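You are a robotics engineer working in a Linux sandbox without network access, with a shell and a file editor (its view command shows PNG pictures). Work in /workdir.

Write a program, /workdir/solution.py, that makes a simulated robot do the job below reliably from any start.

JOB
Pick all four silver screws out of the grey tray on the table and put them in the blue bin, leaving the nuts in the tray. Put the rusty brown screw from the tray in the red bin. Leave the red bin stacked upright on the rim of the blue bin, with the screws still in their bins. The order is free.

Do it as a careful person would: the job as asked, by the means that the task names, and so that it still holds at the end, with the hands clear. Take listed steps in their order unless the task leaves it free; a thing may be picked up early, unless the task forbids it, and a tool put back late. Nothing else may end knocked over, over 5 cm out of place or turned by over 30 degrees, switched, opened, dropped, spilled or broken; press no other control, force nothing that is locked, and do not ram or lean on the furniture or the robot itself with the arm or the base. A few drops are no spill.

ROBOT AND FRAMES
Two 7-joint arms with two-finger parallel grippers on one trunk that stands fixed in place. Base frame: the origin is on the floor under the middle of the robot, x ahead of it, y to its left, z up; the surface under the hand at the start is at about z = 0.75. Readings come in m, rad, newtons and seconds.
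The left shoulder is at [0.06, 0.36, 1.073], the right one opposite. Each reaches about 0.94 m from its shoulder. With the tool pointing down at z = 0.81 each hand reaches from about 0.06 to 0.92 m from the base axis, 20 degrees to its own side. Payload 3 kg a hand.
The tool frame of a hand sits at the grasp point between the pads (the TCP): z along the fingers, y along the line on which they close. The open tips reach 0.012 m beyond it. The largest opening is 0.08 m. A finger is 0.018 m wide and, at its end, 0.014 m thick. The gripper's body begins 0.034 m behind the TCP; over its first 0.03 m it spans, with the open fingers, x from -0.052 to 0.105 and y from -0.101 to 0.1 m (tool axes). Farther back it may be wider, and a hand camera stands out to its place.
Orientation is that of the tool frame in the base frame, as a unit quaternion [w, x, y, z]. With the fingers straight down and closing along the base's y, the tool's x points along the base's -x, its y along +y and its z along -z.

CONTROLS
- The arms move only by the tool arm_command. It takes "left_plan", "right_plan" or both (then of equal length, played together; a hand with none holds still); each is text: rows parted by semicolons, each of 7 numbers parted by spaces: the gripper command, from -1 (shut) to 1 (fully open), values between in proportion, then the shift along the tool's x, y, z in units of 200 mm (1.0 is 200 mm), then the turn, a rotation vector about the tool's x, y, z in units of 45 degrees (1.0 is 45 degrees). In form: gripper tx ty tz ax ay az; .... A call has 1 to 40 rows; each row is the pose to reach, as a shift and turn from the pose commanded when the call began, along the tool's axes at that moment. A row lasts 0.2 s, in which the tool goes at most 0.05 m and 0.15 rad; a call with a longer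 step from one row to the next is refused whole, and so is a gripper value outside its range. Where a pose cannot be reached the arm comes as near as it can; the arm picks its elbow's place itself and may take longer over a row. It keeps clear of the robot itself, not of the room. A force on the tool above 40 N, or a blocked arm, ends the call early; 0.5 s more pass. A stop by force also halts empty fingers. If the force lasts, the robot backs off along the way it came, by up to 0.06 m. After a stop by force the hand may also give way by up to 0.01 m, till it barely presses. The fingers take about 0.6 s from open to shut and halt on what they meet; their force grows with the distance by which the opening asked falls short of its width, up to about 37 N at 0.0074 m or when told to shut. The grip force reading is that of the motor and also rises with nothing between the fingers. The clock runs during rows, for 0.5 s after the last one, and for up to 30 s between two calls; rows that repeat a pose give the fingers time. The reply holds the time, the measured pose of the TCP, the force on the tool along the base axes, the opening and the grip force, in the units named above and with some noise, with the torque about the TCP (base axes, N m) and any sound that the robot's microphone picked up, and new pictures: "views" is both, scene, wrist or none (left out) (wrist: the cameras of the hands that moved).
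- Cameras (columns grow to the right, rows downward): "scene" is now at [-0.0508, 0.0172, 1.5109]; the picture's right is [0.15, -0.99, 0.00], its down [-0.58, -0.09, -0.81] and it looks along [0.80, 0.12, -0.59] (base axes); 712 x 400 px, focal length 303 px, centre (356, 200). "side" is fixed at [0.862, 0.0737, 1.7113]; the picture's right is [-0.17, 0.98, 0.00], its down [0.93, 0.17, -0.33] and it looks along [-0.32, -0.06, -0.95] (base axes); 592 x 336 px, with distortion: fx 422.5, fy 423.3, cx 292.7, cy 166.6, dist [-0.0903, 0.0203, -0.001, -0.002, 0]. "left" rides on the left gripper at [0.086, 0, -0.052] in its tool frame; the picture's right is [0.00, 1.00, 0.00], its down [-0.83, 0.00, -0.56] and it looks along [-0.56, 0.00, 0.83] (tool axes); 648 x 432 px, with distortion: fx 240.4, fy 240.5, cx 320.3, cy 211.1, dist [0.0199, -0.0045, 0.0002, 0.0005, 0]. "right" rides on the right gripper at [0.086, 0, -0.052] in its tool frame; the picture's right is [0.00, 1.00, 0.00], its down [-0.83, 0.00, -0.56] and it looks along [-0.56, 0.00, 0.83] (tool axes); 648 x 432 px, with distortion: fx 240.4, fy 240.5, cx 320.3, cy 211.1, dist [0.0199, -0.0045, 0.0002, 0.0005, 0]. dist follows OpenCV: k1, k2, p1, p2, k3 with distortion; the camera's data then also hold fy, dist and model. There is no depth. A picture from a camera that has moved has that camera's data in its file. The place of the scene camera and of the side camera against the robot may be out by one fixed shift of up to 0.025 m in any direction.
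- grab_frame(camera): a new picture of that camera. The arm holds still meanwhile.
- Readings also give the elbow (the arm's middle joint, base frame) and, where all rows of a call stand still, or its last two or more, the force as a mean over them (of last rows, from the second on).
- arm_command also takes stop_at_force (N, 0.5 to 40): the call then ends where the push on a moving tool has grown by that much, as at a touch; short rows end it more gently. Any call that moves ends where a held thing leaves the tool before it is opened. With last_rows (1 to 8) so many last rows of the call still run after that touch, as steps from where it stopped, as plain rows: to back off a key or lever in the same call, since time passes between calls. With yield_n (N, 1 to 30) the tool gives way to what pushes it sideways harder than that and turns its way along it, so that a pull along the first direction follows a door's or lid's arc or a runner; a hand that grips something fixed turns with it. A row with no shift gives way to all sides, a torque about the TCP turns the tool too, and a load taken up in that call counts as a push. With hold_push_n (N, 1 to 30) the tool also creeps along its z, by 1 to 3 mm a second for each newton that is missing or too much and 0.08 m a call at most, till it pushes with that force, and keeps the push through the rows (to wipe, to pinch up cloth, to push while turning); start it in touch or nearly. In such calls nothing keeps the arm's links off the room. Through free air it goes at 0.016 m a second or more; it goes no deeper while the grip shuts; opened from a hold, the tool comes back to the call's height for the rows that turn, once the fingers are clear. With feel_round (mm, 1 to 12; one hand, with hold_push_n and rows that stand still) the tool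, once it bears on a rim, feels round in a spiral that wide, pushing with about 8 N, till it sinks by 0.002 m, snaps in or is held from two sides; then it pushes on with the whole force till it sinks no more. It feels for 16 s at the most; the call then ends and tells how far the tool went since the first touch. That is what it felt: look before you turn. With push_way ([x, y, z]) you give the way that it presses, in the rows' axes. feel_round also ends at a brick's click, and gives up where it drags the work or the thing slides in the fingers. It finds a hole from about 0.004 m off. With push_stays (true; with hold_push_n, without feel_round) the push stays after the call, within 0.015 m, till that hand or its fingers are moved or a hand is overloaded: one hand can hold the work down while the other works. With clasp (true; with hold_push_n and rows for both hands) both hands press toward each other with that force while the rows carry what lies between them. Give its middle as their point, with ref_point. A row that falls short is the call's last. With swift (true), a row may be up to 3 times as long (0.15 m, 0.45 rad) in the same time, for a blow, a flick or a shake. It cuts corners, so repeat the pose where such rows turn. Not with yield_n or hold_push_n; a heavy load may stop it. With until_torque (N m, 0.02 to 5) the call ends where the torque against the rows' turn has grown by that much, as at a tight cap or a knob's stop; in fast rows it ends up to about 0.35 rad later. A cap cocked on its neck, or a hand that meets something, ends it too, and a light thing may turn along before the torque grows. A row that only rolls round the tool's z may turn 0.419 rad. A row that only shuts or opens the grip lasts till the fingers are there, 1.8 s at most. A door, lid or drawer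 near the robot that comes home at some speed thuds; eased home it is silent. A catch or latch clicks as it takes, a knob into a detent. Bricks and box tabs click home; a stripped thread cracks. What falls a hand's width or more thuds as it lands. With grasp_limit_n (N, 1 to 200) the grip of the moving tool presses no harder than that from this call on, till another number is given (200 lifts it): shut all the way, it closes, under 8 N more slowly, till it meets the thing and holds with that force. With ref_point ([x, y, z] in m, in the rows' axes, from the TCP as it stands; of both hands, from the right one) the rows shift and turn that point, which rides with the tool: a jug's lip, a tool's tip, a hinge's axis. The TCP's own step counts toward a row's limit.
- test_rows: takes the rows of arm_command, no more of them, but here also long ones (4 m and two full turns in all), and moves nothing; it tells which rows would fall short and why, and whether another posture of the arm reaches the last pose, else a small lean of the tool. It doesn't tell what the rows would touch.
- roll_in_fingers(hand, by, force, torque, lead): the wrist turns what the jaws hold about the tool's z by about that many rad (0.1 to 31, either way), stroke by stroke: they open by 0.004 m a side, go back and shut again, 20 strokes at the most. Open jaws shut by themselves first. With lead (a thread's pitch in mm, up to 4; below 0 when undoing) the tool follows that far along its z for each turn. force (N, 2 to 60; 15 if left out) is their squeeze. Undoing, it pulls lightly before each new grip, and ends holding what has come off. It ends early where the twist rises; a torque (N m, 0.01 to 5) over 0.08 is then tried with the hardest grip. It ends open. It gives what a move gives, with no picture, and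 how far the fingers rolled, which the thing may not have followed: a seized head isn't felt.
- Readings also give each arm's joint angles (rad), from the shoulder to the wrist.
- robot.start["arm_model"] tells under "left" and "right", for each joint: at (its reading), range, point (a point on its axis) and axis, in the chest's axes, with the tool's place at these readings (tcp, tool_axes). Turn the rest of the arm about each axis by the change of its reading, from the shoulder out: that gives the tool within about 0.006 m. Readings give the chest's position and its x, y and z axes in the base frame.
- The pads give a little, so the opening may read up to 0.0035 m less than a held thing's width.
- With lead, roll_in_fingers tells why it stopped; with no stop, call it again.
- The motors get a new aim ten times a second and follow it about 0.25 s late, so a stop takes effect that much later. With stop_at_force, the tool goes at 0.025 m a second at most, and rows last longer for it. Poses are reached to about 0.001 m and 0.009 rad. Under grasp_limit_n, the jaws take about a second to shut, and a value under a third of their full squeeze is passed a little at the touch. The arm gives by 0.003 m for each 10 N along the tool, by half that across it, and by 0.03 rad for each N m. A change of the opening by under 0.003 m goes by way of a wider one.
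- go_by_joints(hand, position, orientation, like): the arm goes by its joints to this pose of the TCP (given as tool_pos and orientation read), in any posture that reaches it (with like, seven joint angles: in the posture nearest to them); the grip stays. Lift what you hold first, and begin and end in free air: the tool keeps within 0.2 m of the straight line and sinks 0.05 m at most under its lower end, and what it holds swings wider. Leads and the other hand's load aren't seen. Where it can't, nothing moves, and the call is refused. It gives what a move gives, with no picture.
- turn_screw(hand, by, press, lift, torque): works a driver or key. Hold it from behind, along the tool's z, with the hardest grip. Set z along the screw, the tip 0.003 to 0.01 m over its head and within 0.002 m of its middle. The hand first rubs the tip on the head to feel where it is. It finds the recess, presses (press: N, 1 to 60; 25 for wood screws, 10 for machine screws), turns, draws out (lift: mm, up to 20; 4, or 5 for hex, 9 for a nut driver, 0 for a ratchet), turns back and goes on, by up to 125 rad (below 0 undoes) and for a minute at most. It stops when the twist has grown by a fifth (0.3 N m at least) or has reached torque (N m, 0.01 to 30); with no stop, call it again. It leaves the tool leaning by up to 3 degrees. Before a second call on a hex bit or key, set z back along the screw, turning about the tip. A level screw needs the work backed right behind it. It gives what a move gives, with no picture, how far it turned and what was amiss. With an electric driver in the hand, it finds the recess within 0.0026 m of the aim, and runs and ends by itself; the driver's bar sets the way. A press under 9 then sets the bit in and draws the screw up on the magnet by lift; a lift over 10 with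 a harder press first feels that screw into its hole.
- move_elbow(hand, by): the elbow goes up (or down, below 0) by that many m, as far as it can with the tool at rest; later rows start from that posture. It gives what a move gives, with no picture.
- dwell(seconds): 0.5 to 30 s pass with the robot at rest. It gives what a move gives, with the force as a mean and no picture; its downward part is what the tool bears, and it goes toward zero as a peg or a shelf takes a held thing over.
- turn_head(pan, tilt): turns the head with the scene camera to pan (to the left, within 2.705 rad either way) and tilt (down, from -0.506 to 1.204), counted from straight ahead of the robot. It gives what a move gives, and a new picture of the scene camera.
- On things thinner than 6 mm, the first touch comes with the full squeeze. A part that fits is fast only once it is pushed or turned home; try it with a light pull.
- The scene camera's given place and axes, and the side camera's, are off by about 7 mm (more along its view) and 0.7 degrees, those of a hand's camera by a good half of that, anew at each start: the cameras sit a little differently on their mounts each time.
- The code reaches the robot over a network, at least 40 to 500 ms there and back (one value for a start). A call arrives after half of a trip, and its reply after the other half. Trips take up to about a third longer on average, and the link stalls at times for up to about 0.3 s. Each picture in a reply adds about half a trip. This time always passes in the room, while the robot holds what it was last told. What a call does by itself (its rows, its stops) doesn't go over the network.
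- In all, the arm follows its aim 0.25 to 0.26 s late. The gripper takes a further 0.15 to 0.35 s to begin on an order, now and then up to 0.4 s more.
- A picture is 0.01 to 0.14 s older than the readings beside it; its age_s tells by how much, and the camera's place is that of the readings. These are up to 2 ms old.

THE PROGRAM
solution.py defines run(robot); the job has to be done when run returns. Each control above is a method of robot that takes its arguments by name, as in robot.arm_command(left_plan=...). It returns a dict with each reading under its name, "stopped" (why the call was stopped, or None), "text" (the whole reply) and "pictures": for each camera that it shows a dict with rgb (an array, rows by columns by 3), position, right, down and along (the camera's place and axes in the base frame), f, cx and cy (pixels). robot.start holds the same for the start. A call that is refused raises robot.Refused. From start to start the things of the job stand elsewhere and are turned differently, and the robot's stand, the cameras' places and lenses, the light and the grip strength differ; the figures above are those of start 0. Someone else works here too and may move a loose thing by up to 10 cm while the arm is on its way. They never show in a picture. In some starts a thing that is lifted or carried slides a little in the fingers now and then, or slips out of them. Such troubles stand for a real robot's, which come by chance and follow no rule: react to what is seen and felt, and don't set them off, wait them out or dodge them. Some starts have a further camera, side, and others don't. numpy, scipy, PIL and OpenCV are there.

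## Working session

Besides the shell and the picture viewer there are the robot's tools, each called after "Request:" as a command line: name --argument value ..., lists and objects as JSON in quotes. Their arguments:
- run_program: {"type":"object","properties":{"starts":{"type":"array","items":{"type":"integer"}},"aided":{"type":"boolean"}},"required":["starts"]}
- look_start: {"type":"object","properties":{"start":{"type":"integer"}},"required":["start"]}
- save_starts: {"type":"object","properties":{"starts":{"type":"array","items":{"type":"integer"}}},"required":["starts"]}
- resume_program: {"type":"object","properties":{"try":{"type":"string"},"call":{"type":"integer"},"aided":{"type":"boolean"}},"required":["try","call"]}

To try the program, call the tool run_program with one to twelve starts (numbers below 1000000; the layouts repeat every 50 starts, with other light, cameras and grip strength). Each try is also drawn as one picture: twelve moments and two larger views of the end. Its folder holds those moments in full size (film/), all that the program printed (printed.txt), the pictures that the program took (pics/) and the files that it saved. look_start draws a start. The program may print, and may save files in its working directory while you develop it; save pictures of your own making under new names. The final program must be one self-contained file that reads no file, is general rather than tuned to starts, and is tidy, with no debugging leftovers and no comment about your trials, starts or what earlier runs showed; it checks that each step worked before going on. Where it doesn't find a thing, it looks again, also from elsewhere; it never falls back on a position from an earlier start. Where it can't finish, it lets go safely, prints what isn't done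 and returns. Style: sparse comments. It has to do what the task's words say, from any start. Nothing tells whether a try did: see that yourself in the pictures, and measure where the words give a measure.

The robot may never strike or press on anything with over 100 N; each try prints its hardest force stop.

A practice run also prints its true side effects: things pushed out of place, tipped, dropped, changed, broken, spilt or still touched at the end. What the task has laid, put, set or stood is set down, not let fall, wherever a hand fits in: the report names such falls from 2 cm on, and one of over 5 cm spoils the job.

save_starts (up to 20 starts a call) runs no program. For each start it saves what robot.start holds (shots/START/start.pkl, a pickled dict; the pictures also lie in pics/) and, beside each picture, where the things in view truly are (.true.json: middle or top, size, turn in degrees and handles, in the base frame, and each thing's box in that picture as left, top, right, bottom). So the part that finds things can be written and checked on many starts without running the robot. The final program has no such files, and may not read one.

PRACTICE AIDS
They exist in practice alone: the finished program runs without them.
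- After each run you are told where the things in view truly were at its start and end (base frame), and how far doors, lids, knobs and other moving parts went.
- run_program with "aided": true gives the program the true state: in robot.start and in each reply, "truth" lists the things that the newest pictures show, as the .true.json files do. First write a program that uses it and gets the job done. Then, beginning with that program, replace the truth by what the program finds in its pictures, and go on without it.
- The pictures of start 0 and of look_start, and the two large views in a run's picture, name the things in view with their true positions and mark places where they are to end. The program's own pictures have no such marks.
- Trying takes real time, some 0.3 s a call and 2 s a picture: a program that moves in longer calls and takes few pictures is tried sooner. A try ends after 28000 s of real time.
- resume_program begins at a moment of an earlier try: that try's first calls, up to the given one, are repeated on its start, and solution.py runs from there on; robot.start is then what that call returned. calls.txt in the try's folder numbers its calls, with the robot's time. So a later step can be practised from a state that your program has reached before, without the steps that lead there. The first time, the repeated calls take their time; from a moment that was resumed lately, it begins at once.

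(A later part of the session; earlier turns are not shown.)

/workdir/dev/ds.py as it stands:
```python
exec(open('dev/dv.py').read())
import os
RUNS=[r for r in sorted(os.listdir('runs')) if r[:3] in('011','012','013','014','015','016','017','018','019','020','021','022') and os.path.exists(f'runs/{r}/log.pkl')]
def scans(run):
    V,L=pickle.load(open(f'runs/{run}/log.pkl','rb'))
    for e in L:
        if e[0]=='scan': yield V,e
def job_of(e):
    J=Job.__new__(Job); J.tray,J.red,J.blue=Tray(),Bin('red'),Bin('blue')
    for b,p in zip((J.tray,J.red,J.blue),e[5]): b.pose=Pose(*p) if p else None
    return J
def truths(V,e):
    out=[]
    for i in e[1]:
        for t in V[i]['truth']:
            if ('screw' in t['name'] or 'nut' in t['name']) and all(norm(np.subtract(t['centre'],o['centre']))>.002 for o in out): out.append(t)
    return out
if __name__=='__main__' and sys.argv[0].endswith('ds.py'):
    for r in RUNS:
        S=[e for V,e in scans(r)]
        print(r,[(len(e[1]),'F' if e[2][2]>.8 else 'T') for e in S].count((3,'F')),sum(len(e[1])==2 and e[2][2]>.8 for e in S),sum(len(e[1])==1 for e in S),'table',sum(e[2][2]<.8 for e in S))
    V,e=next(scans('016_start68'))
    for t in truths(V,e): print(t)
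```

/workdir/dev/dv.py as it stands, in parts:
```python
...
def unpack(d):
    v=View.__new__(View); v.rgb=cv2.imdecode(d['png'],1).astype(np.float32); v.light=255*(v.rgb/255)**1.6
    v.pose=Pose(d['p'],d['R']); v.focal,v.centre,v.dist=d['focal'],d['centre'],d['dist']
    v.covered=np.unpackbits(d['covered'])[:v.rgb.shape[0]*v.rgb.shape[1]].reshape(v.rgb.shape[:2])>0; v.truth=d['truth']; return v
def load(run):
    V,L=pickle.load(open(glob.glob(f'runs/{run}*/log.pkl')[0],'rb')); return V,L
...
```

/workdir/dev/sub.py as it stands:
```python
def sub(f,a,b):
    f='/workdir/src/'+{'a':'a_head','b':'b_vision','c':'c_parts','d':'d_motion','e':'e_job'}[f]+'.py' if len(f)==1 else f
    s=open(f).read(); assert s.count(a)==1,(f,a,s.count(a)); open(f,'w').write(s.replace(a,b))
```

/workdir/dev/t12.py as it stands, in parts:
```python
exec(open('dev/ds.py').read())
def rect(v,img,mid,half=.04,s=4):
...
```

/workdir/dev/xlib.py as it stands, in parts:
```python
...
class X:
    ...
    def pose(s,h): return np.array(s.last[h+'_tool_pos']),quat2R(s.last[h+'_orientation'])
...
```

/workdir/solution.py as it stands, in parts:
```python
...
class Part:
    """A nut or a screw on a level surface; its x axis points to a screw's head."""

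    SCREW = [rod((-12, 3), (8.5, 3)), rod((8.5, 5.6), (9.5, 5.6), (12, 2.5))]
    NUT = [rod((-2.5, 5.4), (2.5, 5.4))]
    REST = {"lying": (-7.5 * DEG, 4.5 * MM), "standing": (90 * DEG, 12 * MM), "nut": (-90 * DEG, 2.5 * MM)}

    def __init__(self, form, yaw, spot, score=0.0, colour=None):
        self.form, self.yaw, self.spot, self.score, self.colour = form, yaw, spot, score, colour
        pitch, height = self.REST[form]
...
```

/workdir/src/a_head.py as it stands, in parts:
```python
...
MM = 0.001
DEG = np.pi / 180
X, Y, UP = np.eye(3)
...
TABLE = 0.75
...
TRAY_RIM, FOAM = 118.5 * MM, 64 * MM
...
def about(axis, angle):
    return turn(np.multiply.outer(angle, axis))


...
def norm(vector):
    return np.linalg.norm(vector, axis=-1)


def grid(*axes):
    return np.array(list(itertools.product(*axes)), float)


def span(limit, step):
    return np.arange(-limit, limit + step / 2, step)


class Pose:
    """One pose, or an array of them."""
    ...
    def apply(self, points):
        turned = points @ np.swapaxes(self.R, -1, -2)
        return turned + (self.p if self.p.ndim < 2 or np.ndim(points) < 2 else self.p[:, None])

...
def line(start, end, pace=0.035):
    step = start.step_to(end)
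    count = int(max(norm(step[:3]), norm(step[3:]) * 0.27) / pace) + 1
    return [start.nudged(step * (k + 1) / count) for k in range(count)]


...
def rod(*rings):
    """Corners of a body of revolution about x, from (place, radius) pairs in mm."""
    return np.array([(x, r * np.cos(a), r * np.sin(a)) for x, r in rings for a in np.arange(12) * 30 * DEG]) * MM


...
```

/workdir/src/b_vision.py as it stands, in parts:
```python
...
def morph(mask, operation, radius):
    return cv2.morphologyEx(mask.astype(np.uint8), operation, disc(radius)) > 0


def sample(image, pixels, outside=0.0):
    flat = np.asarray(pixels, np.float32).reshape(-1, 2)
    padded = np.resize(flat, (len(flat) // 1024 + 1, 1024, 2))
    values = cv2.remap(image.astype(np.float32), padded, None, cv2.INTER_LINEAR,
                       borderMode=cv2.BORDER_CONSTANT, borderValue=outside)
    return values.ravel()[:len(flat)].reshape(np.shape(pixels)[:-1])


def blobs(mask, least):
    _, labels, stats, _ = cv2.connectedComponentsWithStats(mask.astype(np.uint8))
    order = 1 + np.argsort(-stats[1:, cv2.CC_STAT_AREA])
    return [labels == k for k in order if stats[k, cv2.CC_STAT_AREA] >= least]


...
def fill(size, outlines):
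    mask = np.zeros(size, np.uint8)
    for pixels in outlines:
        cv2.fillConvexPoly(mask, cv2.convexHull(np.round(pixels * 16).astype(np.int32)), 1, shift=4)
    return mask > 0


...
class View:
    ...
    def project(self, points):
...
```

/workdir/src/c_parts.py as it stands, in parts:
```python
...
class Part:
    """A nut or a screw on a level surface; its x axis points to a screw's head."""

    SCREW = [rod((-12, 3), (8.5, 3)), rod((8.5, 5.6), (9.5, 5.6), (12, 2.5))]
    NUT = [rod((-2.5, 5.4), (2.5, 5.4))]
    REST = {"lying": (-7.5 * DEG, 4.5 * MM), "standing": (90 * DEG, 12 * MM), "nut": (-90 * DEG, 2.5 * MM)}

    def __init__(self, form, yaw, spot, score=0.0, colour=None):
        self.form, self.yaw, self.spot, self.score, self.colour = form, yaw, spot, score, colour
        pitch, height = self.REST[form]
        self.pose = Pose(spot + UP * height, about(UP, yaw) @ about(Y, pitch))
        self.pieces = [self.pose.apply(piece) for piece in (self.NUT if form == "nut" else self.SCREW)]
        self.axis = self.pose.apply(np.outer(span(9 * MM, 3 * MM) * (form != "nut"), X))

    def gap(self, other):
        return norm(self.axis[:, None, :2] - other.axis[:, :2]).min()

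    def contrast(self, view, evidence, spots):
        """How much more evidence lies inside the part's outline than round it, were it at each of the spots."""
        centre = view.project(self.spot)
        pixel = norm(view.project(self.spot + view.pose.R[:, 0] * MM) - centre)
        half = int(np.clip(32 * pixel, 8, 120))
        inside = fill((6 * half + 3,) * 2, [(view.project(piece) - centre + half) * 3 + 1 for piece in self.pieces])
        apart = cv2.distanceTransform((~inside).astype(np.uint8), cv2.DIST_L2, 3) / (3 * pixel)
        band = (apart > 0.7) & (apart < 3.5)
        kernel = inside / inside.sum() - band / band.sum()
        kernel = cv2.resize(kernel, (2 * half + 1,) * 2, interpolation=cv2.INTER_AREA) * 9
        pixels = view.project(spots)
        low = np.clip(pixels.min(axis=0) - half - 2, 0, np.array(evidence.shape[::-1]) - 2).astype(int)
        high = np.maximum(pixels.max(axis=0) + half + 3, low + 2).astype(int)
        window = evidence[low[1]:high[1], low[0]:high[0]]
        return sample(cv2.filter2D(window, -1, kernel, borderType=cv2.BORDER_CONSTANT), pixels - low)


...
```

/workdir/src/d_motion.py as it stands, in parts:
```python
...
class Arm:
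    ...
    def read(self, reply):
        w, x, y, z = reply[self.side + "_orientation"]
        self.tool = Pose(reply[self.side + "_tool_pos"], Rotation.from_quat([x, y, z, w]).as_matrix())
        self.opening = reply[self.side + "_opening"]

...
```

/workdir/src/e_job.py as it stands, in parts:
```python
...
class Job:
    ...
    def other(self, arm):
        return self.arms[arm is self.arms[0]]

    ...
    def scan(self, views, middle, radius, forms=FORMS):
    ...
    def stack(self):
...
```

View /workdir/v/a.png

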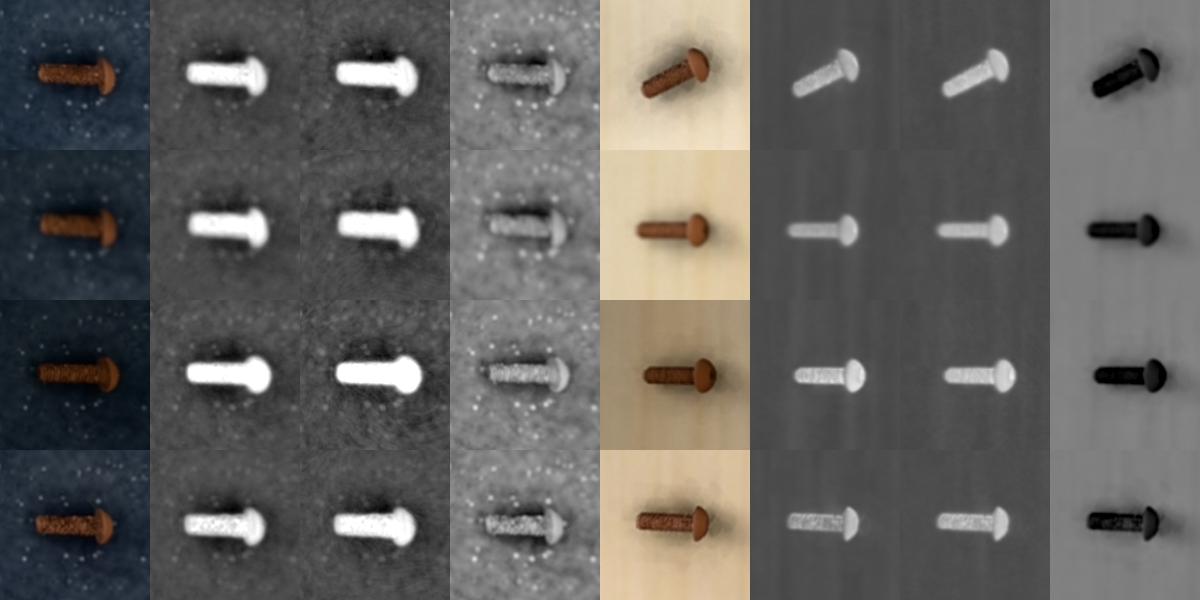

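```bash
cd /workdir && cp src/c_parts.py dev/c_old2.py && python3 - <<'EOF'
s=open('src/c_parts.py').read()
i=s.index('    def contrast(')
s=s[:i]+'''    def match(self, view, evidence, spots):
        """The correlation of the evidence with the part's outline, were the part at each of the spots."""
        centre = view.project(self.spot)
        pixel = norm(view.project(self.spot + view.pose.R[:, 0] * MM) - centre)
        half = int(np.clip(34 * pixel, 8, 120))
        inside = fill((6 * half + 3,) * 2, [(view.project(piece) - centre + half) * 3 + 1 for piece in self.pieces])
        near = cv2.distanceTransform((~inside).astype(np.uint8), cv2.DIST_L2, 3) < 3 * BAND * pixel
        inside, near = (cv2.resize(np.float32(mask), (2 * half + 1,) * 2, interpolation=cv2.INTER_AREA)
                        for mask in (inside, near))
        near /= near.sum()
        shape = cv2.GaussianBlur(inside, (0, 0), BLUR)
        shape -= (shape * near).sum()
        shape /= np.sqrt((shape ** 2 * near).sum())
        pixels = view.project(spots)
        low = np.clip(pixels.min(axis=0) - half - 2, 0, np.array(evidence.shape[::-1]) - 2).astype(int)
        high = np.maximum(pixels.max(axis=0) + half + 3, low + 2).astype(int)
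        window = evidence[low[1]:high[1], low[0]:high[0]]
        fit, mean, power = (sample(cv2.filter2D(image, -1, kernel, borderType=cv2.BORDER_CONSTANT), pixels - low)
                            for image, kernel in ((window, shape * near), (window, near), (window ** 2, near)))
        return fit / np.sqrt(power - mean ** 2 + FLOOR ** 2)


BAND, BLUR, FLOOR, TOP, LOW, LEAST = 4, 0.8, 0.1, 0.8, 0.1, 0.5
FORMS = [("nut", 0.0), ("standing", 0.0)] + [("lying", yaw) for yaw in np.arange(0, 360, 10) * DEG]


def on_foam(spot):
    return spot[2] > TABLE + FOAM / 2


def standing_out(view, foam):
    """For each colour of screw, how clearly each pixel differs that way from the surface round it."""
    ground = cv2.medianBlur(view.rgb.astype(np.uint8), 45).astype(np.float32)
    r, g, b = np.moveaxis(np.log((cv2.GaussianBlur(view.rgb, (0, 0), 0.6) + 15) / (ground + 15)), -1, 0)
    silver, rusty = ((np.minimum(g, b + 0.2) - LOW) / (TOP - LOW), (r - g) / 0.6) if foam else ((b - r) / 0.45, (r - g) / 0.35)
    return {"silver": np.clip(silver, 0, 1), "rusty": np.clip(rusty, 0, 1)}


def distinct(parts, gap):
    kept = []
    for part in sorted(parts, key=lambda part: -part.score):
        if all(part.gap(other) > gap for other in kept):
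            kept.append(part)
    return kept


def find_parts(views, masks, middle, radius, forms):
    """The parts on the level of `middle`, clearest first. The masks tell where each view shows that level."""
    axis = span(radius, MM)
    spots = middle + np.stack(np.meshgrid(axis, axis, [0]), axis=-1)[:, :, 0]
    images = [standing_out(view, on_foam(middle)) for view in views]
    shown = np.array([sample(mask, view.project(spots)) > 0.9 for view, mask in zip(views, masks)])
    enough = shown.sum(axis=0) >= min(2, len(views))
    found = []
    for colour in ("silver", "rusty"):
        evidence = [image[colour] * mask for image, mask in zip(images, masks)]
        hints = np.array([sample(cv2.GaussianBlur(image, (0, 0), 1.5), view.project(spots + UP * 3 * MM))
                          for view, image in zip(views, evidence)])
        seeds = enough & ((hints * shown).sum(axis=0) > 0.35 * shown.sum(axis=0))
        for blob in blobs(morph(morph(seeds, cv2.MORPH_OPEN, 1), cv2.MORPH_DILATE, 5) & enough, 30)[:25]:
            near, weight = spots[blob], shown[:, blob]
            for form, yaw in forms:
                model = Part(form, yaw, near.mean(axis=0))
                scores = np.array([model.match(view, image, near) if seen.any() else np.zeros(len(near))
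                                   for view, image, seen in zip(views, evidence, weight)])
                score = (scores * weight).sum(axis=0) / weight.sum(axis=0)
                while score.max() > LEAST:
                    best = score.argmax()
                    found.append(Part(form, yaw, near[best], score[best], colour))
                    score[norm(near - near[best]) < 8 * MM] = 0
    return found
'''
open('dev/c_new.py','w').write(s)
EOF
cat > dev/t13.py <<'EOF'
exec(open('dev/ds.py').read())
exec(open('dev/c_new.py').read())
for a in sys.argv[2:]: exec(a)
res=[]; t0=time.time()
sel=[r for r in RUNS if r[:3]>='015']
for r in sel[::int(sys.argv[1])]:
    S=list(scans(r)); V=S[0][0]; E=[e for _,e in S]
    use=[(e,e[2],e[3]) for e in E if len(e[1])==3][:1]
    two=[e for e in E if len(e[1])==2 and e[2][2]>.8]
    use+=[(e,e[2],e[3]) for e in two[:5]]+[(e,e[2],e[3]) for e in E if len(e[1])==2 and e[2][2]<.8][:2]
    for e,m,rad in use:
        vs=[unpack(V[i]) for i in e[1]]; T=truths(V,e)
        P=job_of(e).scan(vs,m,rad)
        kind=('survey' if len(vs)==3 else 'close') if m[2]>.8 else 'table'
        scr=distinct([p for p in P if p.form!='nut'],6*MM); nuts=distinct([p for p in P if p.form=='nut'],8*MM)
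        for p in scr:
            d,t=min([(norm(np.subtract(t['centre'],p.pose.p)),t['name']) for t in T if 'screw' in t['name']],default=(9,''))
            nn=sorted([n.score for n in nuts if n.gap(p)<6*MM],reverse=True)+[0,0]
            res.append((r,kind,d<.005,p.form,p.colour,p.score,nn[0],nn[1],d,norm(p.spot-m),t))
        for t in T:
            c=np.array(t['centre'])
            if abs(c[2]-m[2])<.03 and norm((c-m)[:2])<(rad-.015 if kind!='close' else .02):
                if 'screw' in t['name'] and not any(norm(c-p.pose.p)<.005 for p in scr): print('MISS',r,kind,e[1],t['centre'],t['tilt'],t['name'])
                if 'nut' in t['name']: res.append((r,kind,True,'nut','silver',max([n.score for n in nuts if norm(c-n.pose.p)<.005],default=0),0,0,0,0,''))
print('time',time.time()-t0)
pickle.dump(res,open('dev/res.pkl','wb'))
for kind in ('survey','close','table'):
    for form in ('lying','standing','nut'):
        for col in ('silver','rusty'):
            tr=[x for x in res if x[1:5]==(kind,True,form,col) and (kind!='close' or x[9]<.03)]; fa=[x for x in res if x[1:5]==(kind,False,form,col)]
            if tr or fa: print(kind,form,col,'n',len(tr),'true',np.percentile([x[5] for x in tr] or [0],[0,10,50]).round(2),'margin',np.round(sorted(x[5]-x[6] for x in tr)[:3],2),'err',round(1000*max([x[8] for x in tr] or [0]),1),'| false',len(fa),[(round(float(x[5]),2),round(float(x[6]),2)) for x in sorted(fa,key=lambda x:-x[5])[:4]],np.round(sorted(x[5]-x[6] for x in fa)[::-1][:2],2))
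EOF
python3 dev/t13.py 1
```

```text
time 151.04413509368896
survey lying silver n 36 true [0.6  0.69 0.77] margin [0.14 0.22 0.23] err 2.5 | false 38 [(0.73, 0.7), (0.72, 0.6), (0.7, 0.57), (0.69, 0.57)] [0.63 0.62]
survey lying rusty n 18 true [0.74 0.77 0.85] margin [0.03 0.08 0.1 ] err 2.1 | false 0 [] []
survey standing silver n 36 true [0.7  0.74 0.82] margin [0.08 0.09 0.1 ] err 2.7 | false 81 [(0.7, 0.8), (0.7, 0.83), (0.69, 0.84), (0.68, 0.85)] [0.01 0.01]
survey nut silver n 146 true [0.   0.   0.64] margin [0 0 0] err 0 | false 0 [] []
close lying silver n 28 true [0.69 0.76 0.83] margin [0.23 0.23 0.24] err 1.5 | false 10 [(0.63, 0.62), (0.61, 0.55), (0.61, 0.57), (0.59, 0.0)] [0.59 0.58]
close lying rusty n 17 true [0.85 0.85 0.89] margin [0.17 0.17 0.19] err 1.8 | false 0 [] []
close standing silver n 28 true [0.8  0.81 0.86] margin [0.07 0.08 0.08] err 1.6 | false 20 [(0.62, 0.71), (0.62, 0.71), (0.61, 0.69), (0.61, 0.7)] [ 0.01 -0.04]
close nut silver n 10 true [0.   0.   0.54] margin [0 0 0] err 0 | false 0 [] []
table lying silver n 8 true [0.81 0.81 0.82] margin [0.24 0.29 0.3 ] err 1.5 | false 0 [] []
table lying rusty n 8 true [0.79 0.8  0.86] margin [0.14 0.16 0.16] err 1.1 | false 0 [] []
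table standing silver n 3 true [0.84 0.84 0.86] margin [0.13 0.14 0.14] err 1.4 | false 1 [(0.69, 0.86)] [-0.17]
table nut silver n 1 true [0.86 0.86 0.86] margin [0.86] err 0 | false 0 [] []
```

```bash
cd /workdir && python3 - <<'EOF'
import sys; sys.path.insert(0,'dev')
from sub import sub
sub('dev/c_new.py','''        near = cv2.distanceTransform((~inside)''','''        near = cv2.distanceTransform((~inside)''')
sub('dev/c_new.py','''< 3 * BAND * pixel
''','''< 3 * BAND * pixel
        if self.form == "nut":
            inside &= ~fill(inside.shape, [(view.project(self.pose.apply(rod((1.5, HOLE)))) - centre + half) * 3 + 1])
''')
sub('dev/c_new.py','BAND, BLUR, FLOOR, TOP, LOW, LEAST = 4, 0.8, 0.1, 0.8, 0.1, 0.5','BAND, BLUR, FLOOR, TOP, LOW, LEAST, HOLE = 4, 0.8, 0.1, 0.8, 0.1, 0.45, 2.3')
sub('dev/t13.py',"for kind in ('survey','close','table'):","for kind in ('survey','close'):")
sub('dev/t13.py',"for col in ('silver','rusty'):","for col in ('silver',):")
sub('dev/t13.py',"cv2.set","cv2.set") if 0 else None
s=open('dev/t13.py').read().replace("res=[];","cv2.setNumThreads(1); res=[];").replace("+[(e,e[2],e[3]) for e in E if len(e[1])==2 and e[2][2]<.8][:2]","+[(e,e[2],e[3]) for e in E if len(e[1])==2 and e[2][2]<.8][:TB]").replace("for a in sys.argv[2:]","TB=0\nfor a in sys.argv[2:]")
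open('dev/t13.py','w').write(s)
EOF
export OMP_NUM_THREADS=1 OPENBLAS_NUM_THREADS=1
(python3 dev/t13.py 1 > v/o1.txt & python3 dev/t13.py 1 TOP=1.2 BAND=3 > v/o2.txt; wait); cat v/o1.txt v/o2.txt
```

```text
time 139.5742151737213
survey lying silver n 36 true [0.6  0.69 0.77] margin [0.38 0.6  0.67] err 2.5 | false 39 [(0.73, 0.67), (0.72, 0.56), (0.7, 0.53), (0.69, 0.54)] [0.63 0.62]
survey standing silver n 36 true [0.7  0.74 0.82] margin [0.07 0.13 0.13] err 2.7 | false 88 [(0.7, 0.78), (0.7, 0.85), (0.69, 0.81), (0.68, 0.78)] [0.54 0.11]
survey nut silver n 146 true [0.  0.  0.6] margin [0 0 0] err 0 | false 0 [] []
close lying silver n 28 true [0.69 0.76 0.83] margin [0.69 0.72 0.75] err 1.5 | false 10 [(0.63, 0.62), (0.61, 0.58), (0.61, 0.58), (0.59, 0.0)] [0.59 0.1 ]
close standing silver n 28 true [0.8  0.81 0.86] margin [0.12 0.13 0.14] err 1.6 | false 25 [(0.62, 0.7), (0.62, 0.74), (0.61, 0.71), (0.61, 0.75)] [0.04 0.02]
close nut silver n 10 true [0.   0.   0.52] margin [0.   0.   0.47] err 0 | false 0 [] []
time 142.68258142471313
survey lying silver n 36 true [0.53 0.64 0.72] margin [0.53 0.62 0.63] err 2.5 | false 36 [(0.67, 0.53), (0.66, 0.69), (0.65, 0.49), (0.64, 0.54)] [0.59 0.59]
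survey standing silver n 36 true [0.62 0.67 0.76] margin [0.07 0.09 0.13] err 2.0 | false 85 [(0.66, 0.83), (0.65, 0.75), (0.64, 0.8), (0.64, 0.77)] [0.53 0.5 ]
survey nut silver n 146 true [0.   0.   0.55] margin [0 0 0] err 0 | false 0 [] []
close lying silver n 28 true [0.66 0.72 0.79] margin [0.66 0.67 0.72] err 1.5 | false 9 [(0.57, 0.62), (0.54, 0.54), (0.53, 0.56), (0.52, 0.0)] [0.52 0.52]
close standing silver n 28 true [0.73 0.75 0.82] margin [0.07 0.09 0.1 ] err 1.6 | false 25 [(0.59, 0.73), (0.58, 0.66), (0.58, 0.74), (0.58, 0.74)] [0.47 0.03]
close nut silver n 10 true [0.   0.   0.49] margin [0 0 0] err 0 | false 0 [] []
```

```bash
cd /workdir && cat > dev/t14.py <<'EOF'
exec(open('dev/ds.py').read())
exec(open('dev/c_new.py').read())
for a in sys.argv[1:]: exec(a)
def rect(v,img,mid,half=.04,s=4):
    a=np.arange(-half,half,MM/s); P=mid+np.stack(np.meshgrid(a,a,[0]),-1)[:,:,0]
    px=v.project(P).astype(np.float32); return cv2.remap(img,px,None,cv2.INTER_CUBIC)
g3=lambda x:np.dstack([np.clip(x*255,0,255).astype(np.uint8)]*3)
rows=[]
for r in ['017_start17','017_start7','017_start27','016_start68','015_start15','016_start53']:
    S=list(scans(r)); V=S[0][0]; e=S[0][1]; T=truths(V,e)
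    nuts=np.mean([t['centre'] for t in T if 'nut' in t['name']],axis=0)
    tiles=[]
    for i in e[1]+S[1][1][1]:
        v=unpack(V[i]); tiles.append(g3(rect(v,standing_out(v,True)['silver'],nuts,.05,2.4)))
    rows.append(np.hstack([cv2.resize(t,(240,240)) for t in tiles]))
cv2.imwrite('v/a.png',np.vstack(rows))
EOF
python3 dev/t14.py
```

```text
(no output)
```

View /workdir/v/a.png

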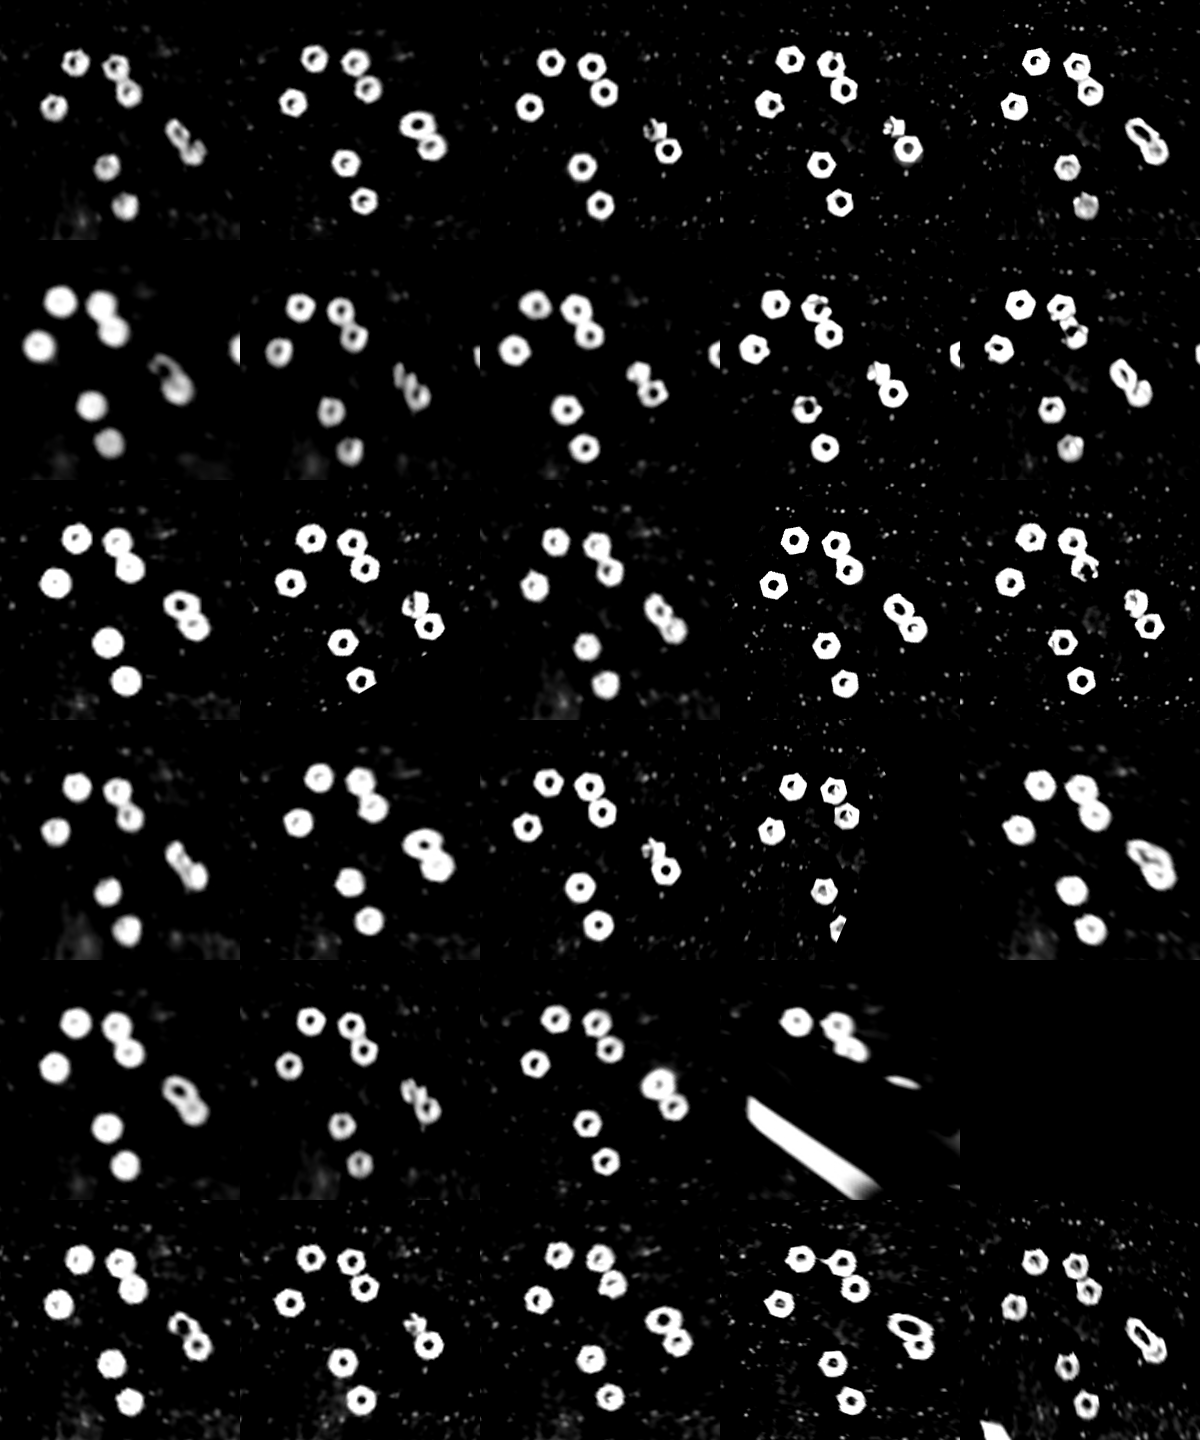

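```bash
cd /workdir && python3 - <<'EOF'
import sys; sys.path.insert(0,'dev')
from sub import sub
sub('dev/c_new.py','''                while score.max() > LEAST:''','''                while score.max() > (LEAST if form != "nut" else 0.2):''')
sub('dev/c_new.py','''score[best], colour))
''','''score[best], colour))
                    found[-1].each = scores[weight[:, best], best]
''')
sub('dev/t13.py',"norm(p.spot-m),t))","norm(p.spot-m),t,p.each))")
sub('dev/t13.py',"'dev/res.pkl'","'dev/res%s.pkl'%''.join(sys.argv[2:])")
sub('dev/t13.py',"nuts=distinct([p for p in P if p.form=='nut'],8*MM)","nuts=distinct([p for p in P if p.form=='nut' and p.colour=='silver'],8*MM)")
sub('dev/t13.py',"n.gap(p)<6*MM","n.gap(p)<5*MM")
EOF
export OMP_NUM_THREADS=1 OPENBLAS_NUM_THREADS=1
(python3 dev/t13.py 1 HOLE=1.8 > v/o1.txt & python3 dev/t13.py 1 HOLE=2.3 BAND=2.5 > v/o2.txt; wait); cat v/o1.txt v/o2.txt
cat > dev/t15.py <<'EOF'
import pickle,sys,numpy as np,matplotlib; matplotlib.use('Agg'); import matplotlib.pyplot as plt
fig,ax=plt.subplots(len(sys.argv)-1,4,figsize=(16,4*(len(sys.argv)-1)),squeeze=False)
for row,f in zip(ax,sys.argv[1:]):
    res=pickle.load(open(f,'rb'))
    for a,(kind,form) in zip(row,[(k,f) for k in('survey','close') for f in('lying','standing')]):
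        for ok,c in((True,'g'),(False,'r')):
            X=np.array([(x[5],x[6]) for x in res if x[1:5]==(kind,ok,form,'silver')]); a.plot(*X.T,c+'.')
        a.set_title(kind+' '+form); a.grid()
plt.tight_layout(); plt.savefig('v/a.png',dpi=85)
EOF
python3 dev/t15.py dev/resHOLE=1.8.pkl dev/resHOLE=2.3BAND=2.5.pkl
```

```text
time 138.85648488998413
survey lying silver n 36 true [0.6  0.69 0.77] margin [0.23 0.26 0.28] err 2.5 | false 39 [(0.73, 0.7), (0.72, 0.58), (0.7, 0.56), (0.69, 0.57)] [0.21 0.16]
survey standing silver n 36 true [0.7  0.74 0.82] margin [0.06 0.11 0.12] err 2.7 | false 88 [(0.7, 0.81), (0.7, 0.86), (0.69, 0.84), (0.68, 0.82)] [0.07 0.07]
survey nut silver n 146 true [0.   0.47 0.63] margin [0 0 0] err 0 | false 0 [] []
close lying silver n 28 true [0.69 0.76 0.83] margin [0.3  0.3  0.31] err 1.5 | false 10 [(0.63, 0.63), (0.61, 0.59), (0.61, 0.6), (0.59, 0.47)] [0.12 0.09]
close standing silver n 28 true [0.8  0.81 0.86] margin [0.1  0.11 0.11] err 1.6 | false 25 [(0.62, 0.72), (0.62, 0.75), (0.61, 0.72), (0.61, 0.76)] [0.01 0.01]
close nut silver n 10 true [0.39 0.4  0.54] margin [0.39 0.4  0.49] err 0 | false 0 [] []
time 140.2316243648529
survey lying silver n 36 true [0.55 0.64 0.73] margin [0.3  0.33 0.33] err 2.5 | false 38 [(0.66, 0.52), (0.64, 0.68), (0.64, 0.5), (0.63, 0.52)] [0.21 0.21]
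survey standing silver n 36 true [0.61 0.67 0.77] margin [0.06 0.1  0.12] err 2.7 | false 84 [(0.65, 0.74), (0.64, 0.8), (0.64, 0.79), (0.63, 0.77)] [0.53 0.17]
survey nut silver n 146 true [0.   0.37 0.54] margin [0 0 0] err 0 | false 0 [] []
close lying silver n 28 true [0.64 0.72 0.8 ] margin [0.33 0.35 0.36] err 1.5 | false 7 [(0.57, 0.6), (0.53, 0.54), (0.53, 0.4), (0.52, 0.58)] [0.13 0.06]
close standing silver n 28 true [0.76 0.76 0.83] margin [0.09 0.1  0.13] err 1.6 | false 24 [(0.57, 0.68), (0.56, 0.68), (0.56, 0.63), (0.56, 0.66)] [0.1  0.06]
close nut silver n 10 true [0.   0.31 0.5 ] margin [0.   0.35 0.45] err 0 | false 0 [] []Traceback (most recent call last):
  File "/workdir/dev/t15.py", line 1, in <module>
    import pickle,sys,numpy as np,matplotlib; matplotlib.use('Agg'); import matplotlib.pyplot as plt
    ^^^^^^^^^^^^^^^^^^^^^^^^^^^^^^^^^^^^^^^^
ModuleNotFoundError: No module named 'matplotlib'
```

```bash
cd /workdir && cat > dev/t15.py <<'EOF'
import pickle,sys,numpy as np,cv2
rows=[]
for f in sys.argv[1:]:
    res=pickle.load(open(f,'rb')); tiles=[]
    for kind,form in [(k,f) for k in('survey','close') for f in('lying','standing')]:
        im=np.full((360,360,3),255,np.uint8)
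        for g in np.arange(0,1,.1):
            cv2.line(im,(int((g-.4)*600),0),(int((g-.4)*600),360),(220,220,220)); cv2.line(im,(0,int(360-g*360)),(360,int(360-g*360)),(220,220,220))
        for ok,c in((True,(0,150,0)),(False,(0,0,255))):
            for x in res:
                if x[1:5]==(kind,ok,form,'silver'): cv2.circle(im,(int((x[5]-.4)*600),int(360-x[6]*360)),2,c,-1)
        cv2.putText(im,kind+' '+form,(5,350),0,.5,(0,0,0)); cv2.rectangle(im,(0,0),(359,359),(0,0,0)); tiles.append(im)
    rows.append(np.hstack(tiles))
cv2.imwrite('v/a.png',np.vstack(rows))
EOF
python3 dev/t15.py dev/resHOLE=1.8.pkl dev/resHOLE=2.3BAND=2.5.pkl
```

```text
(no output)
```

View /workdir/v/a.png

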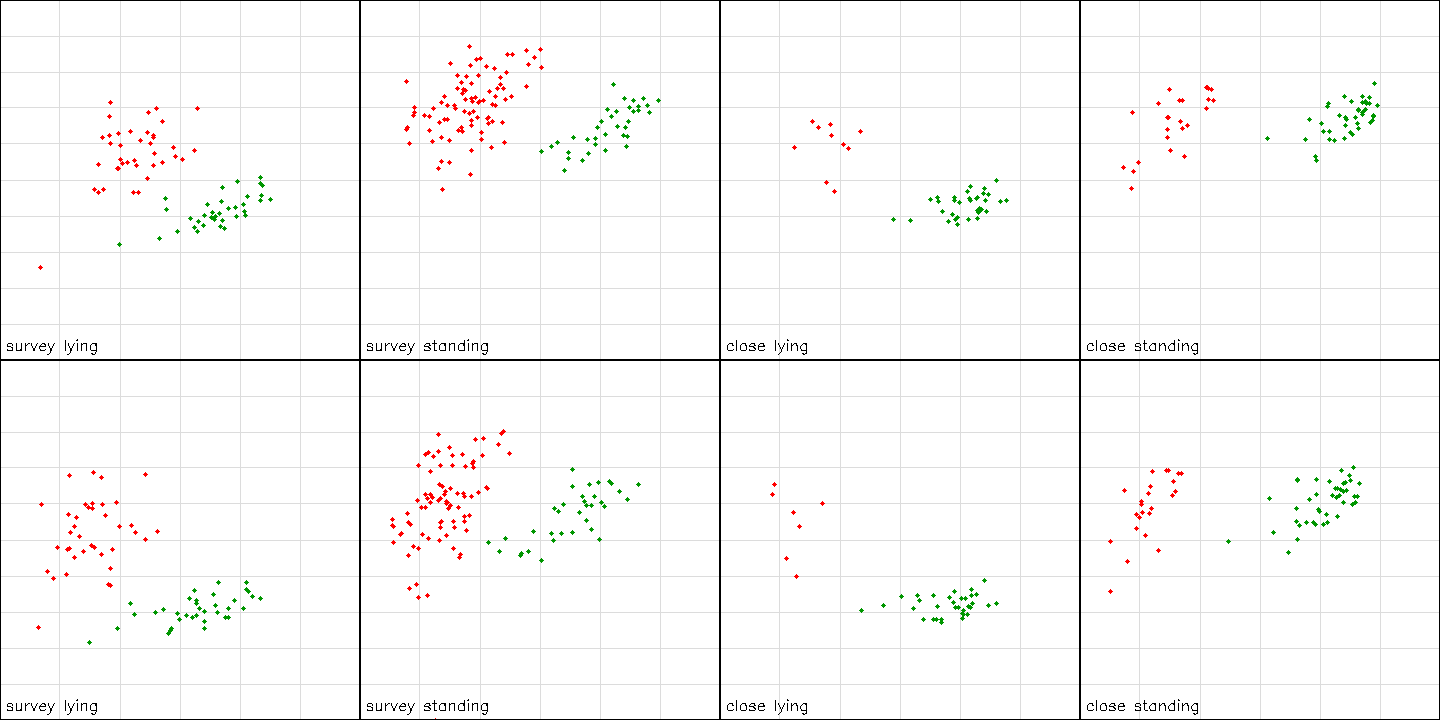

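```bash
cd /workdir && cat > src/c_parts.py <<'EOF'


# ---------------------------------------------------------------- screws and nuts

class Part:
    """A nut or a screw on a level surface; its x axis points to a screw's head."""

    SCREW = [rod((-12, 3), (8.5, 3)), rod((8.5, 5.6), (9.5, 5.6), (12, 2.5))]
    NUT, HOLE = [rod((-2.5, 5.4), (2.5, 5.4))], rod((1.5, 2.3))
    REST = {"lying": (-7.5 * DEG, 4.5 * MM), "standing": (90 * DEG, 12 * MM), "nut": (-90 * DEG, 2.5 * MM)}
    # A nut's outline fits a screw up to this share as well as the screw's own does.
    NUTLIKE = {"lying": 0.5, "standing": 0.9}

    def __init__(self, form, yaw, spot, score=0.0, colour=None):
        self.form, self.yaw, self.spot, self.score, self.colour = form, yaw, spot, score, colour
        pitch, height = self.REST[form]
        self.pose = Pose(spot + UP * height, about(UP, yaw) @ about(Y, pitch))
        self.pieces = [self.pose.apply(piece) for piece in (self.NUT if form == "nut" else self.SCREW)]
        self.axis = self.pose.apply(np.outer(span(9 * MM, 3 * MM) * (form != "nut"), X))

    def gap(self, other):
        return norm(self.axis[:, None, :2] - other.axis[:, :2]).min()

    def template(self, view):
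        """The part's picture, with mean 0 and spread 1 over a window round it, and that window's weights."""
        centre = view.project(self.spot)
        pixel = norm(view.project(self.spot + view.pose.R[:, 0] * MM) - centre)
        half = int(np.clip(32 * pixel, 8, 120))

        def draw(pieces):
            return fill((6 * half + 3,) * 2, [(view.project(piece) - centre + half) * 3 + 1 for piece in pieces])

        inside = draw(self.pieces)
        near = cv2.distanceTransform((~inside).astype(np.uint8), cv2.DIST_L2, 3) < 9 * pixel
        if self.form == "nut":
            inside &= ~draw([self.pose.apply(self.HOLE)])
        inside, near = (cv2.resize(np.float32(mask), (2 * half + 1,) * 2, interpolation=cv2.INTER_AREA)
                        for mask in (inside, near))
        shape, near = cv2.GaussianBlur(inside, (0, 0), 0.8), near / near.sum()
        shape -= (shape * near).sum()
        return shape / np.sqrt((shape ** 2 * near).sum() + 1e-6), near

    def match(self, view, evidence, spots):
        """The correlation of the evidence with the part's picture, were the part at each of the spots."""
        shape, near = self.template(view)
        pixels, half = view.project(spots), len(shape) // 2
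        low = np.clip(pixels.min(axis=0) - half - 2, 0, np.array(evidence.shape[::-1]) - 2).astype(int)
        high = np.maximum(pixels.max(axis=0) + half + 3, low + 2).astype(int)
        window = evidence[low[1]:high[1], low[0]:high[0]]
        fit, mean, power = (sample(cv2.filter2D(image, -1, kernel, borderType=cv2.BORDER_CONSTANT), pixels - low)
                            for image, kernel in ((window, shape * near), (window, near), (window ** 2, near)))
        return fit / np.sqrt(power - mean ** 2 + 0.01)


FORMS = [("nut", 0.0), ("standing", 0.0)] + [("lying", yaw) for yaw in np.arange(0, 360, 10) * DEG]
LIKELY, SURE = 0.48, 0.57


def on_foam(spot):
    return spot[2] > TABLE + FOAM / 2


def standing_out(view, foam):
    """For each colour of screw, how clearly each pixel differs that way from the surface round it."""
    ground = cv2.medianBlur(view.rgb.astype(np.uint8), 45).astype(np.float32)
    r, g, b = np.moveaxis(np.log((cv2.GaussianBlur(view.rgb, (0, 0), 0.6) + 15) / (ground + 15)), -1, 0)
    silver = (np.minimum(g, b + 0.2) - 0.1) / 0.7 if foam else (b - r) / 0.45
    return {"silver": np.clip(silver, 0, 1), "rusty": np.clip((r - g) / (0.6 if foam else 0.35), 0, 1)}


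def distinct(parts, gap):
    kept = []
    for part in sorted(parts, key=lambda part: -part.score):
        if all(part.gap(other) > gap for other in kept):
            kept.append(part)
    return kept


def candidates(views, evidence, spots, shown, forms, colour):
    """Every form, at each place where it fits the evidence fairly well."""
    hints = np.array([sample(cv2.GaussianBlur(image, (0, 0), 1.5), view.project(spots + UP * 3 * MM))
                      for view, image in zip(views, evidence)])
    enough = shown.sum(axis=0) >= min(2, len(views))
    seeds = enough & ((hints * shown).sum(axis=0) > 0.35 * shown.sum(axis=0))
    for blob in blobs(morph(morph(seeds, cv2.MORPH_OPEN, 1), cv2.MORPH_DILATE, 5) & enough, 30)[:25]:
        near, weight = spots[blob], shown[:, blob]
        for form, yaw in forms:
            model = Part(form, yaw, near.mean(axis=0))
            score = sum(model.match(view, image, near) * seen
                        for view, image, seen in zip(views, evidence, weight) if seen.any()) / weight.sum(axis=0)
            while score.max() > (0.3 if form == "nut" else LIKELY):
                best = score.argmax()
                yield Part(form, yaw, near[best], score[best], colour)
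                score[norm(near - near[best]) < 8 * MM] = 0


def find_parts(views, masks, middle, radius, forms):
    """The parts on the level of `middle`, clearest first. The masks tell where each view shows that level."""
    axis = span(radius, MM)
    spots = middle + np.stack(np.meshgrid(axis, axis, [0]), axis=-1)[:, :, 0]
    shown = np.array([sample(mask, view.project(spots)) > 0.9 for view, mask in zip(views, masks)])
    images, found = [standing_out(view, on_foam(middle)) for view in views], []
    for colour in ("silver", "rusty"):
        evidence = [image[colour] * mask for image, mask in zip(images, masks)]
        found += candidates(views, evidence, spots, shown, forms, colour)
    nuts = distinct([part for part in found if part.form == "nut" and part.colour == "silver"], 8 * MM)
    screws = distinct([part for part in found if part.form != "nut"], 6 * MM)
    for screw in screws:
        rival = max((nut.score for nut in nuts if nut.gap(screw) < 5 * MM), default=0)
        screw.score -= max(rival - Part.NUTLIKE[screw.form] * screw.score, 0)
    screws = distinct([screw for screw in screws if screw.score > LIKELY], 6 * MM)
    return screws + [nut for nut in nuts if all(nut.gap(screw) > 7 * MM for screw in screws)]
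EOF
cat > dev/t16.py <<'EOF'
exec(open('dev/ds.py').read())
cv2.setNumThreads(1); res=[]; t0=time.time()
k,n=map(int,sys.argv[1:3]); lo=sys.argv[3] if len(sys.argv)>3 else '0'
for r in [r for r in RUNS if r>=lo][k::n]:
    S=list(scans(r)); V=S[0][0]
    for _,e in S[:24]:
        vs=[unpack(V[i]) for i in e[1]]; T=truths(V,e); m,rad=e[2],e[3]
        P=job_of(e).scan(vs,m,rad,*e[4])
        kind=({3:'survey',2:'close',1:'single'}[len(vs)])+('' if m[2]>.8 else ' table')
        scr=[p for p in P if p.form!='nut']
        for p in scr:
            d,t=min([(norm(np.subtract(t['centre'],p.pose.p)),t['name']) for t in T if 'screw' in t['name']],default=(9,' '))
            ok=d<(.005 if len(vs)>1 else .008) and (t[0]=='r')==(p.colour=='rusty')
            if kind=='survey' or norm(p.spot-m)<.03 or 'table' in kind: res.append((r,kind,ok,p.form,p.colour,p.score,d,e[1]))
        for t in T:
            c=np.array(t['centre'])
            if 'screw' in t['name'] and abs(c[2]-m[2])<.02 and norm((c-m)[:2])<(rad-.015 if kind=='survey' else .02) and not any(norm(c-p.pose.p)<.008 for p in scr): print('MISS',r,kind,e[1],t['centre'],t['tilt'],t['name'])
print('time',time.time()-t0)
for kind in sorted({x[1] for x in res}):
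    tr=sorted([x for x in res if x[1]==kind and x[2]],key=lambda x:x[5]); fa=sorted([x for x in res if x[1]==kind and not x[2]],key=lambda x:-x[5])
    print(kind,len(tr),'true',[(x[0],x[3][0],round(float(x[5]),2)) for x in tr[:3]],'err',round(1000*max(x[6] for x in tr),1),'\n     false',len(fa),[(x[0],x[3][0],x[4][0],round(float(x[5]),2),round(float(x[6]),3),x[7]) for x in fa[:3]])
EOF
export OMP_NUM_THREADS=1 OPENBLAS_NUM_THREADS=1
(python3 dev/t16.py 0 2 > v/o1.txt & python3 dev/t16.py 1 2 > v/o2.txt; wait); cat v/o1.txt v/o2.txt
```

```text
time 120.49192476272583
close 55 true [('016_start53', 'l', 0.66), ('011_start3', 'l', 0.72), ('011_start11', 'l', 0.74)] err 1.8 
     false 0 []
close table 33 true [('011_start3', 's', 0.55), ('011_start3', 's', 0.59), ('011_start3', 's', 0.62)] err 1.5 
     false 0 []
single 55 true [('016_start53', 'l', 0.74), ('016_start64', 'l', 0.76), ('015_start14', 'l', 0.78)] err 4.6 
     false 0 []
single table 15 true [('011_start3', 's', 0.54), ('016_start19', 'l', 0.69), ('016_start19', 'l', 0.72)] err 1.5 
     false 1 [('011_start3', 's', 's', 0.77, 0.01, [57])]
survey 66 true [('011_start3', 'l', 0.64), ('016_start64', 's', 0.65), ('016_start53', 'l', 0.67)] err 2.5 
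     false 10 [('016_start53', 's', 's', 0.6, 0.081, [9, 10, 11]), ('016_start53', 's', 's', 0.59, 0.106, [9, 10, 11]), ('016_start53', 's', 's', 0.57, 0.099, [9, 10, 11])]
time 107.10594081878662
close 53 true [('011_start22', 'l', 0.67), ('016_start68', 'l', 0.69), ('016_start68', 'l', 0.72)] err 1.6 
     false 0 []
close table 12 true [('016_start68', 'l', 0.76), ('017_start21', 'l', 0.76), ('017_start21', 'l', 0.78)] err 1.5 
     false 3 [('016_start68', 's', 's', 0.65, 0.262, [30, 31]), ('016_start68', 's', 's', 0.65, 0.262, [41, 42]), ('016_start68', 's', 's', 0.55, 0.262, [25, 26])]
single 53 true [('011_start8', 'l', 0.77), ('015_start3', 'l', 0.78), ('016_start68', 'l', 0.78)] err 3.6 
     false 1 [('016_start68', 'l', 's', 0.67, 0.112, [23])]
single table 6 true [('015_start3', 'l', 0.81), ('016_start68', 'l', 0.81), ('016_start68', 'l', 0.82)] err 1.5 
     false 0 []
survey 68 true [('016_start68', 'l', 0.56), ('017_start21', 'l', 0.61), ('016_start68', 'l', 0.62)] err 2.7 
     false 35 [('016_start68', 's', 's', 0.6, 0.081, [38, 39, 40]), ('016_start68', 's', 's', 0.59, 0.08, [27, 28, 29]), ('015_start13', 's', 's', 0.58, 0.081, [9, 10, 11])]
```

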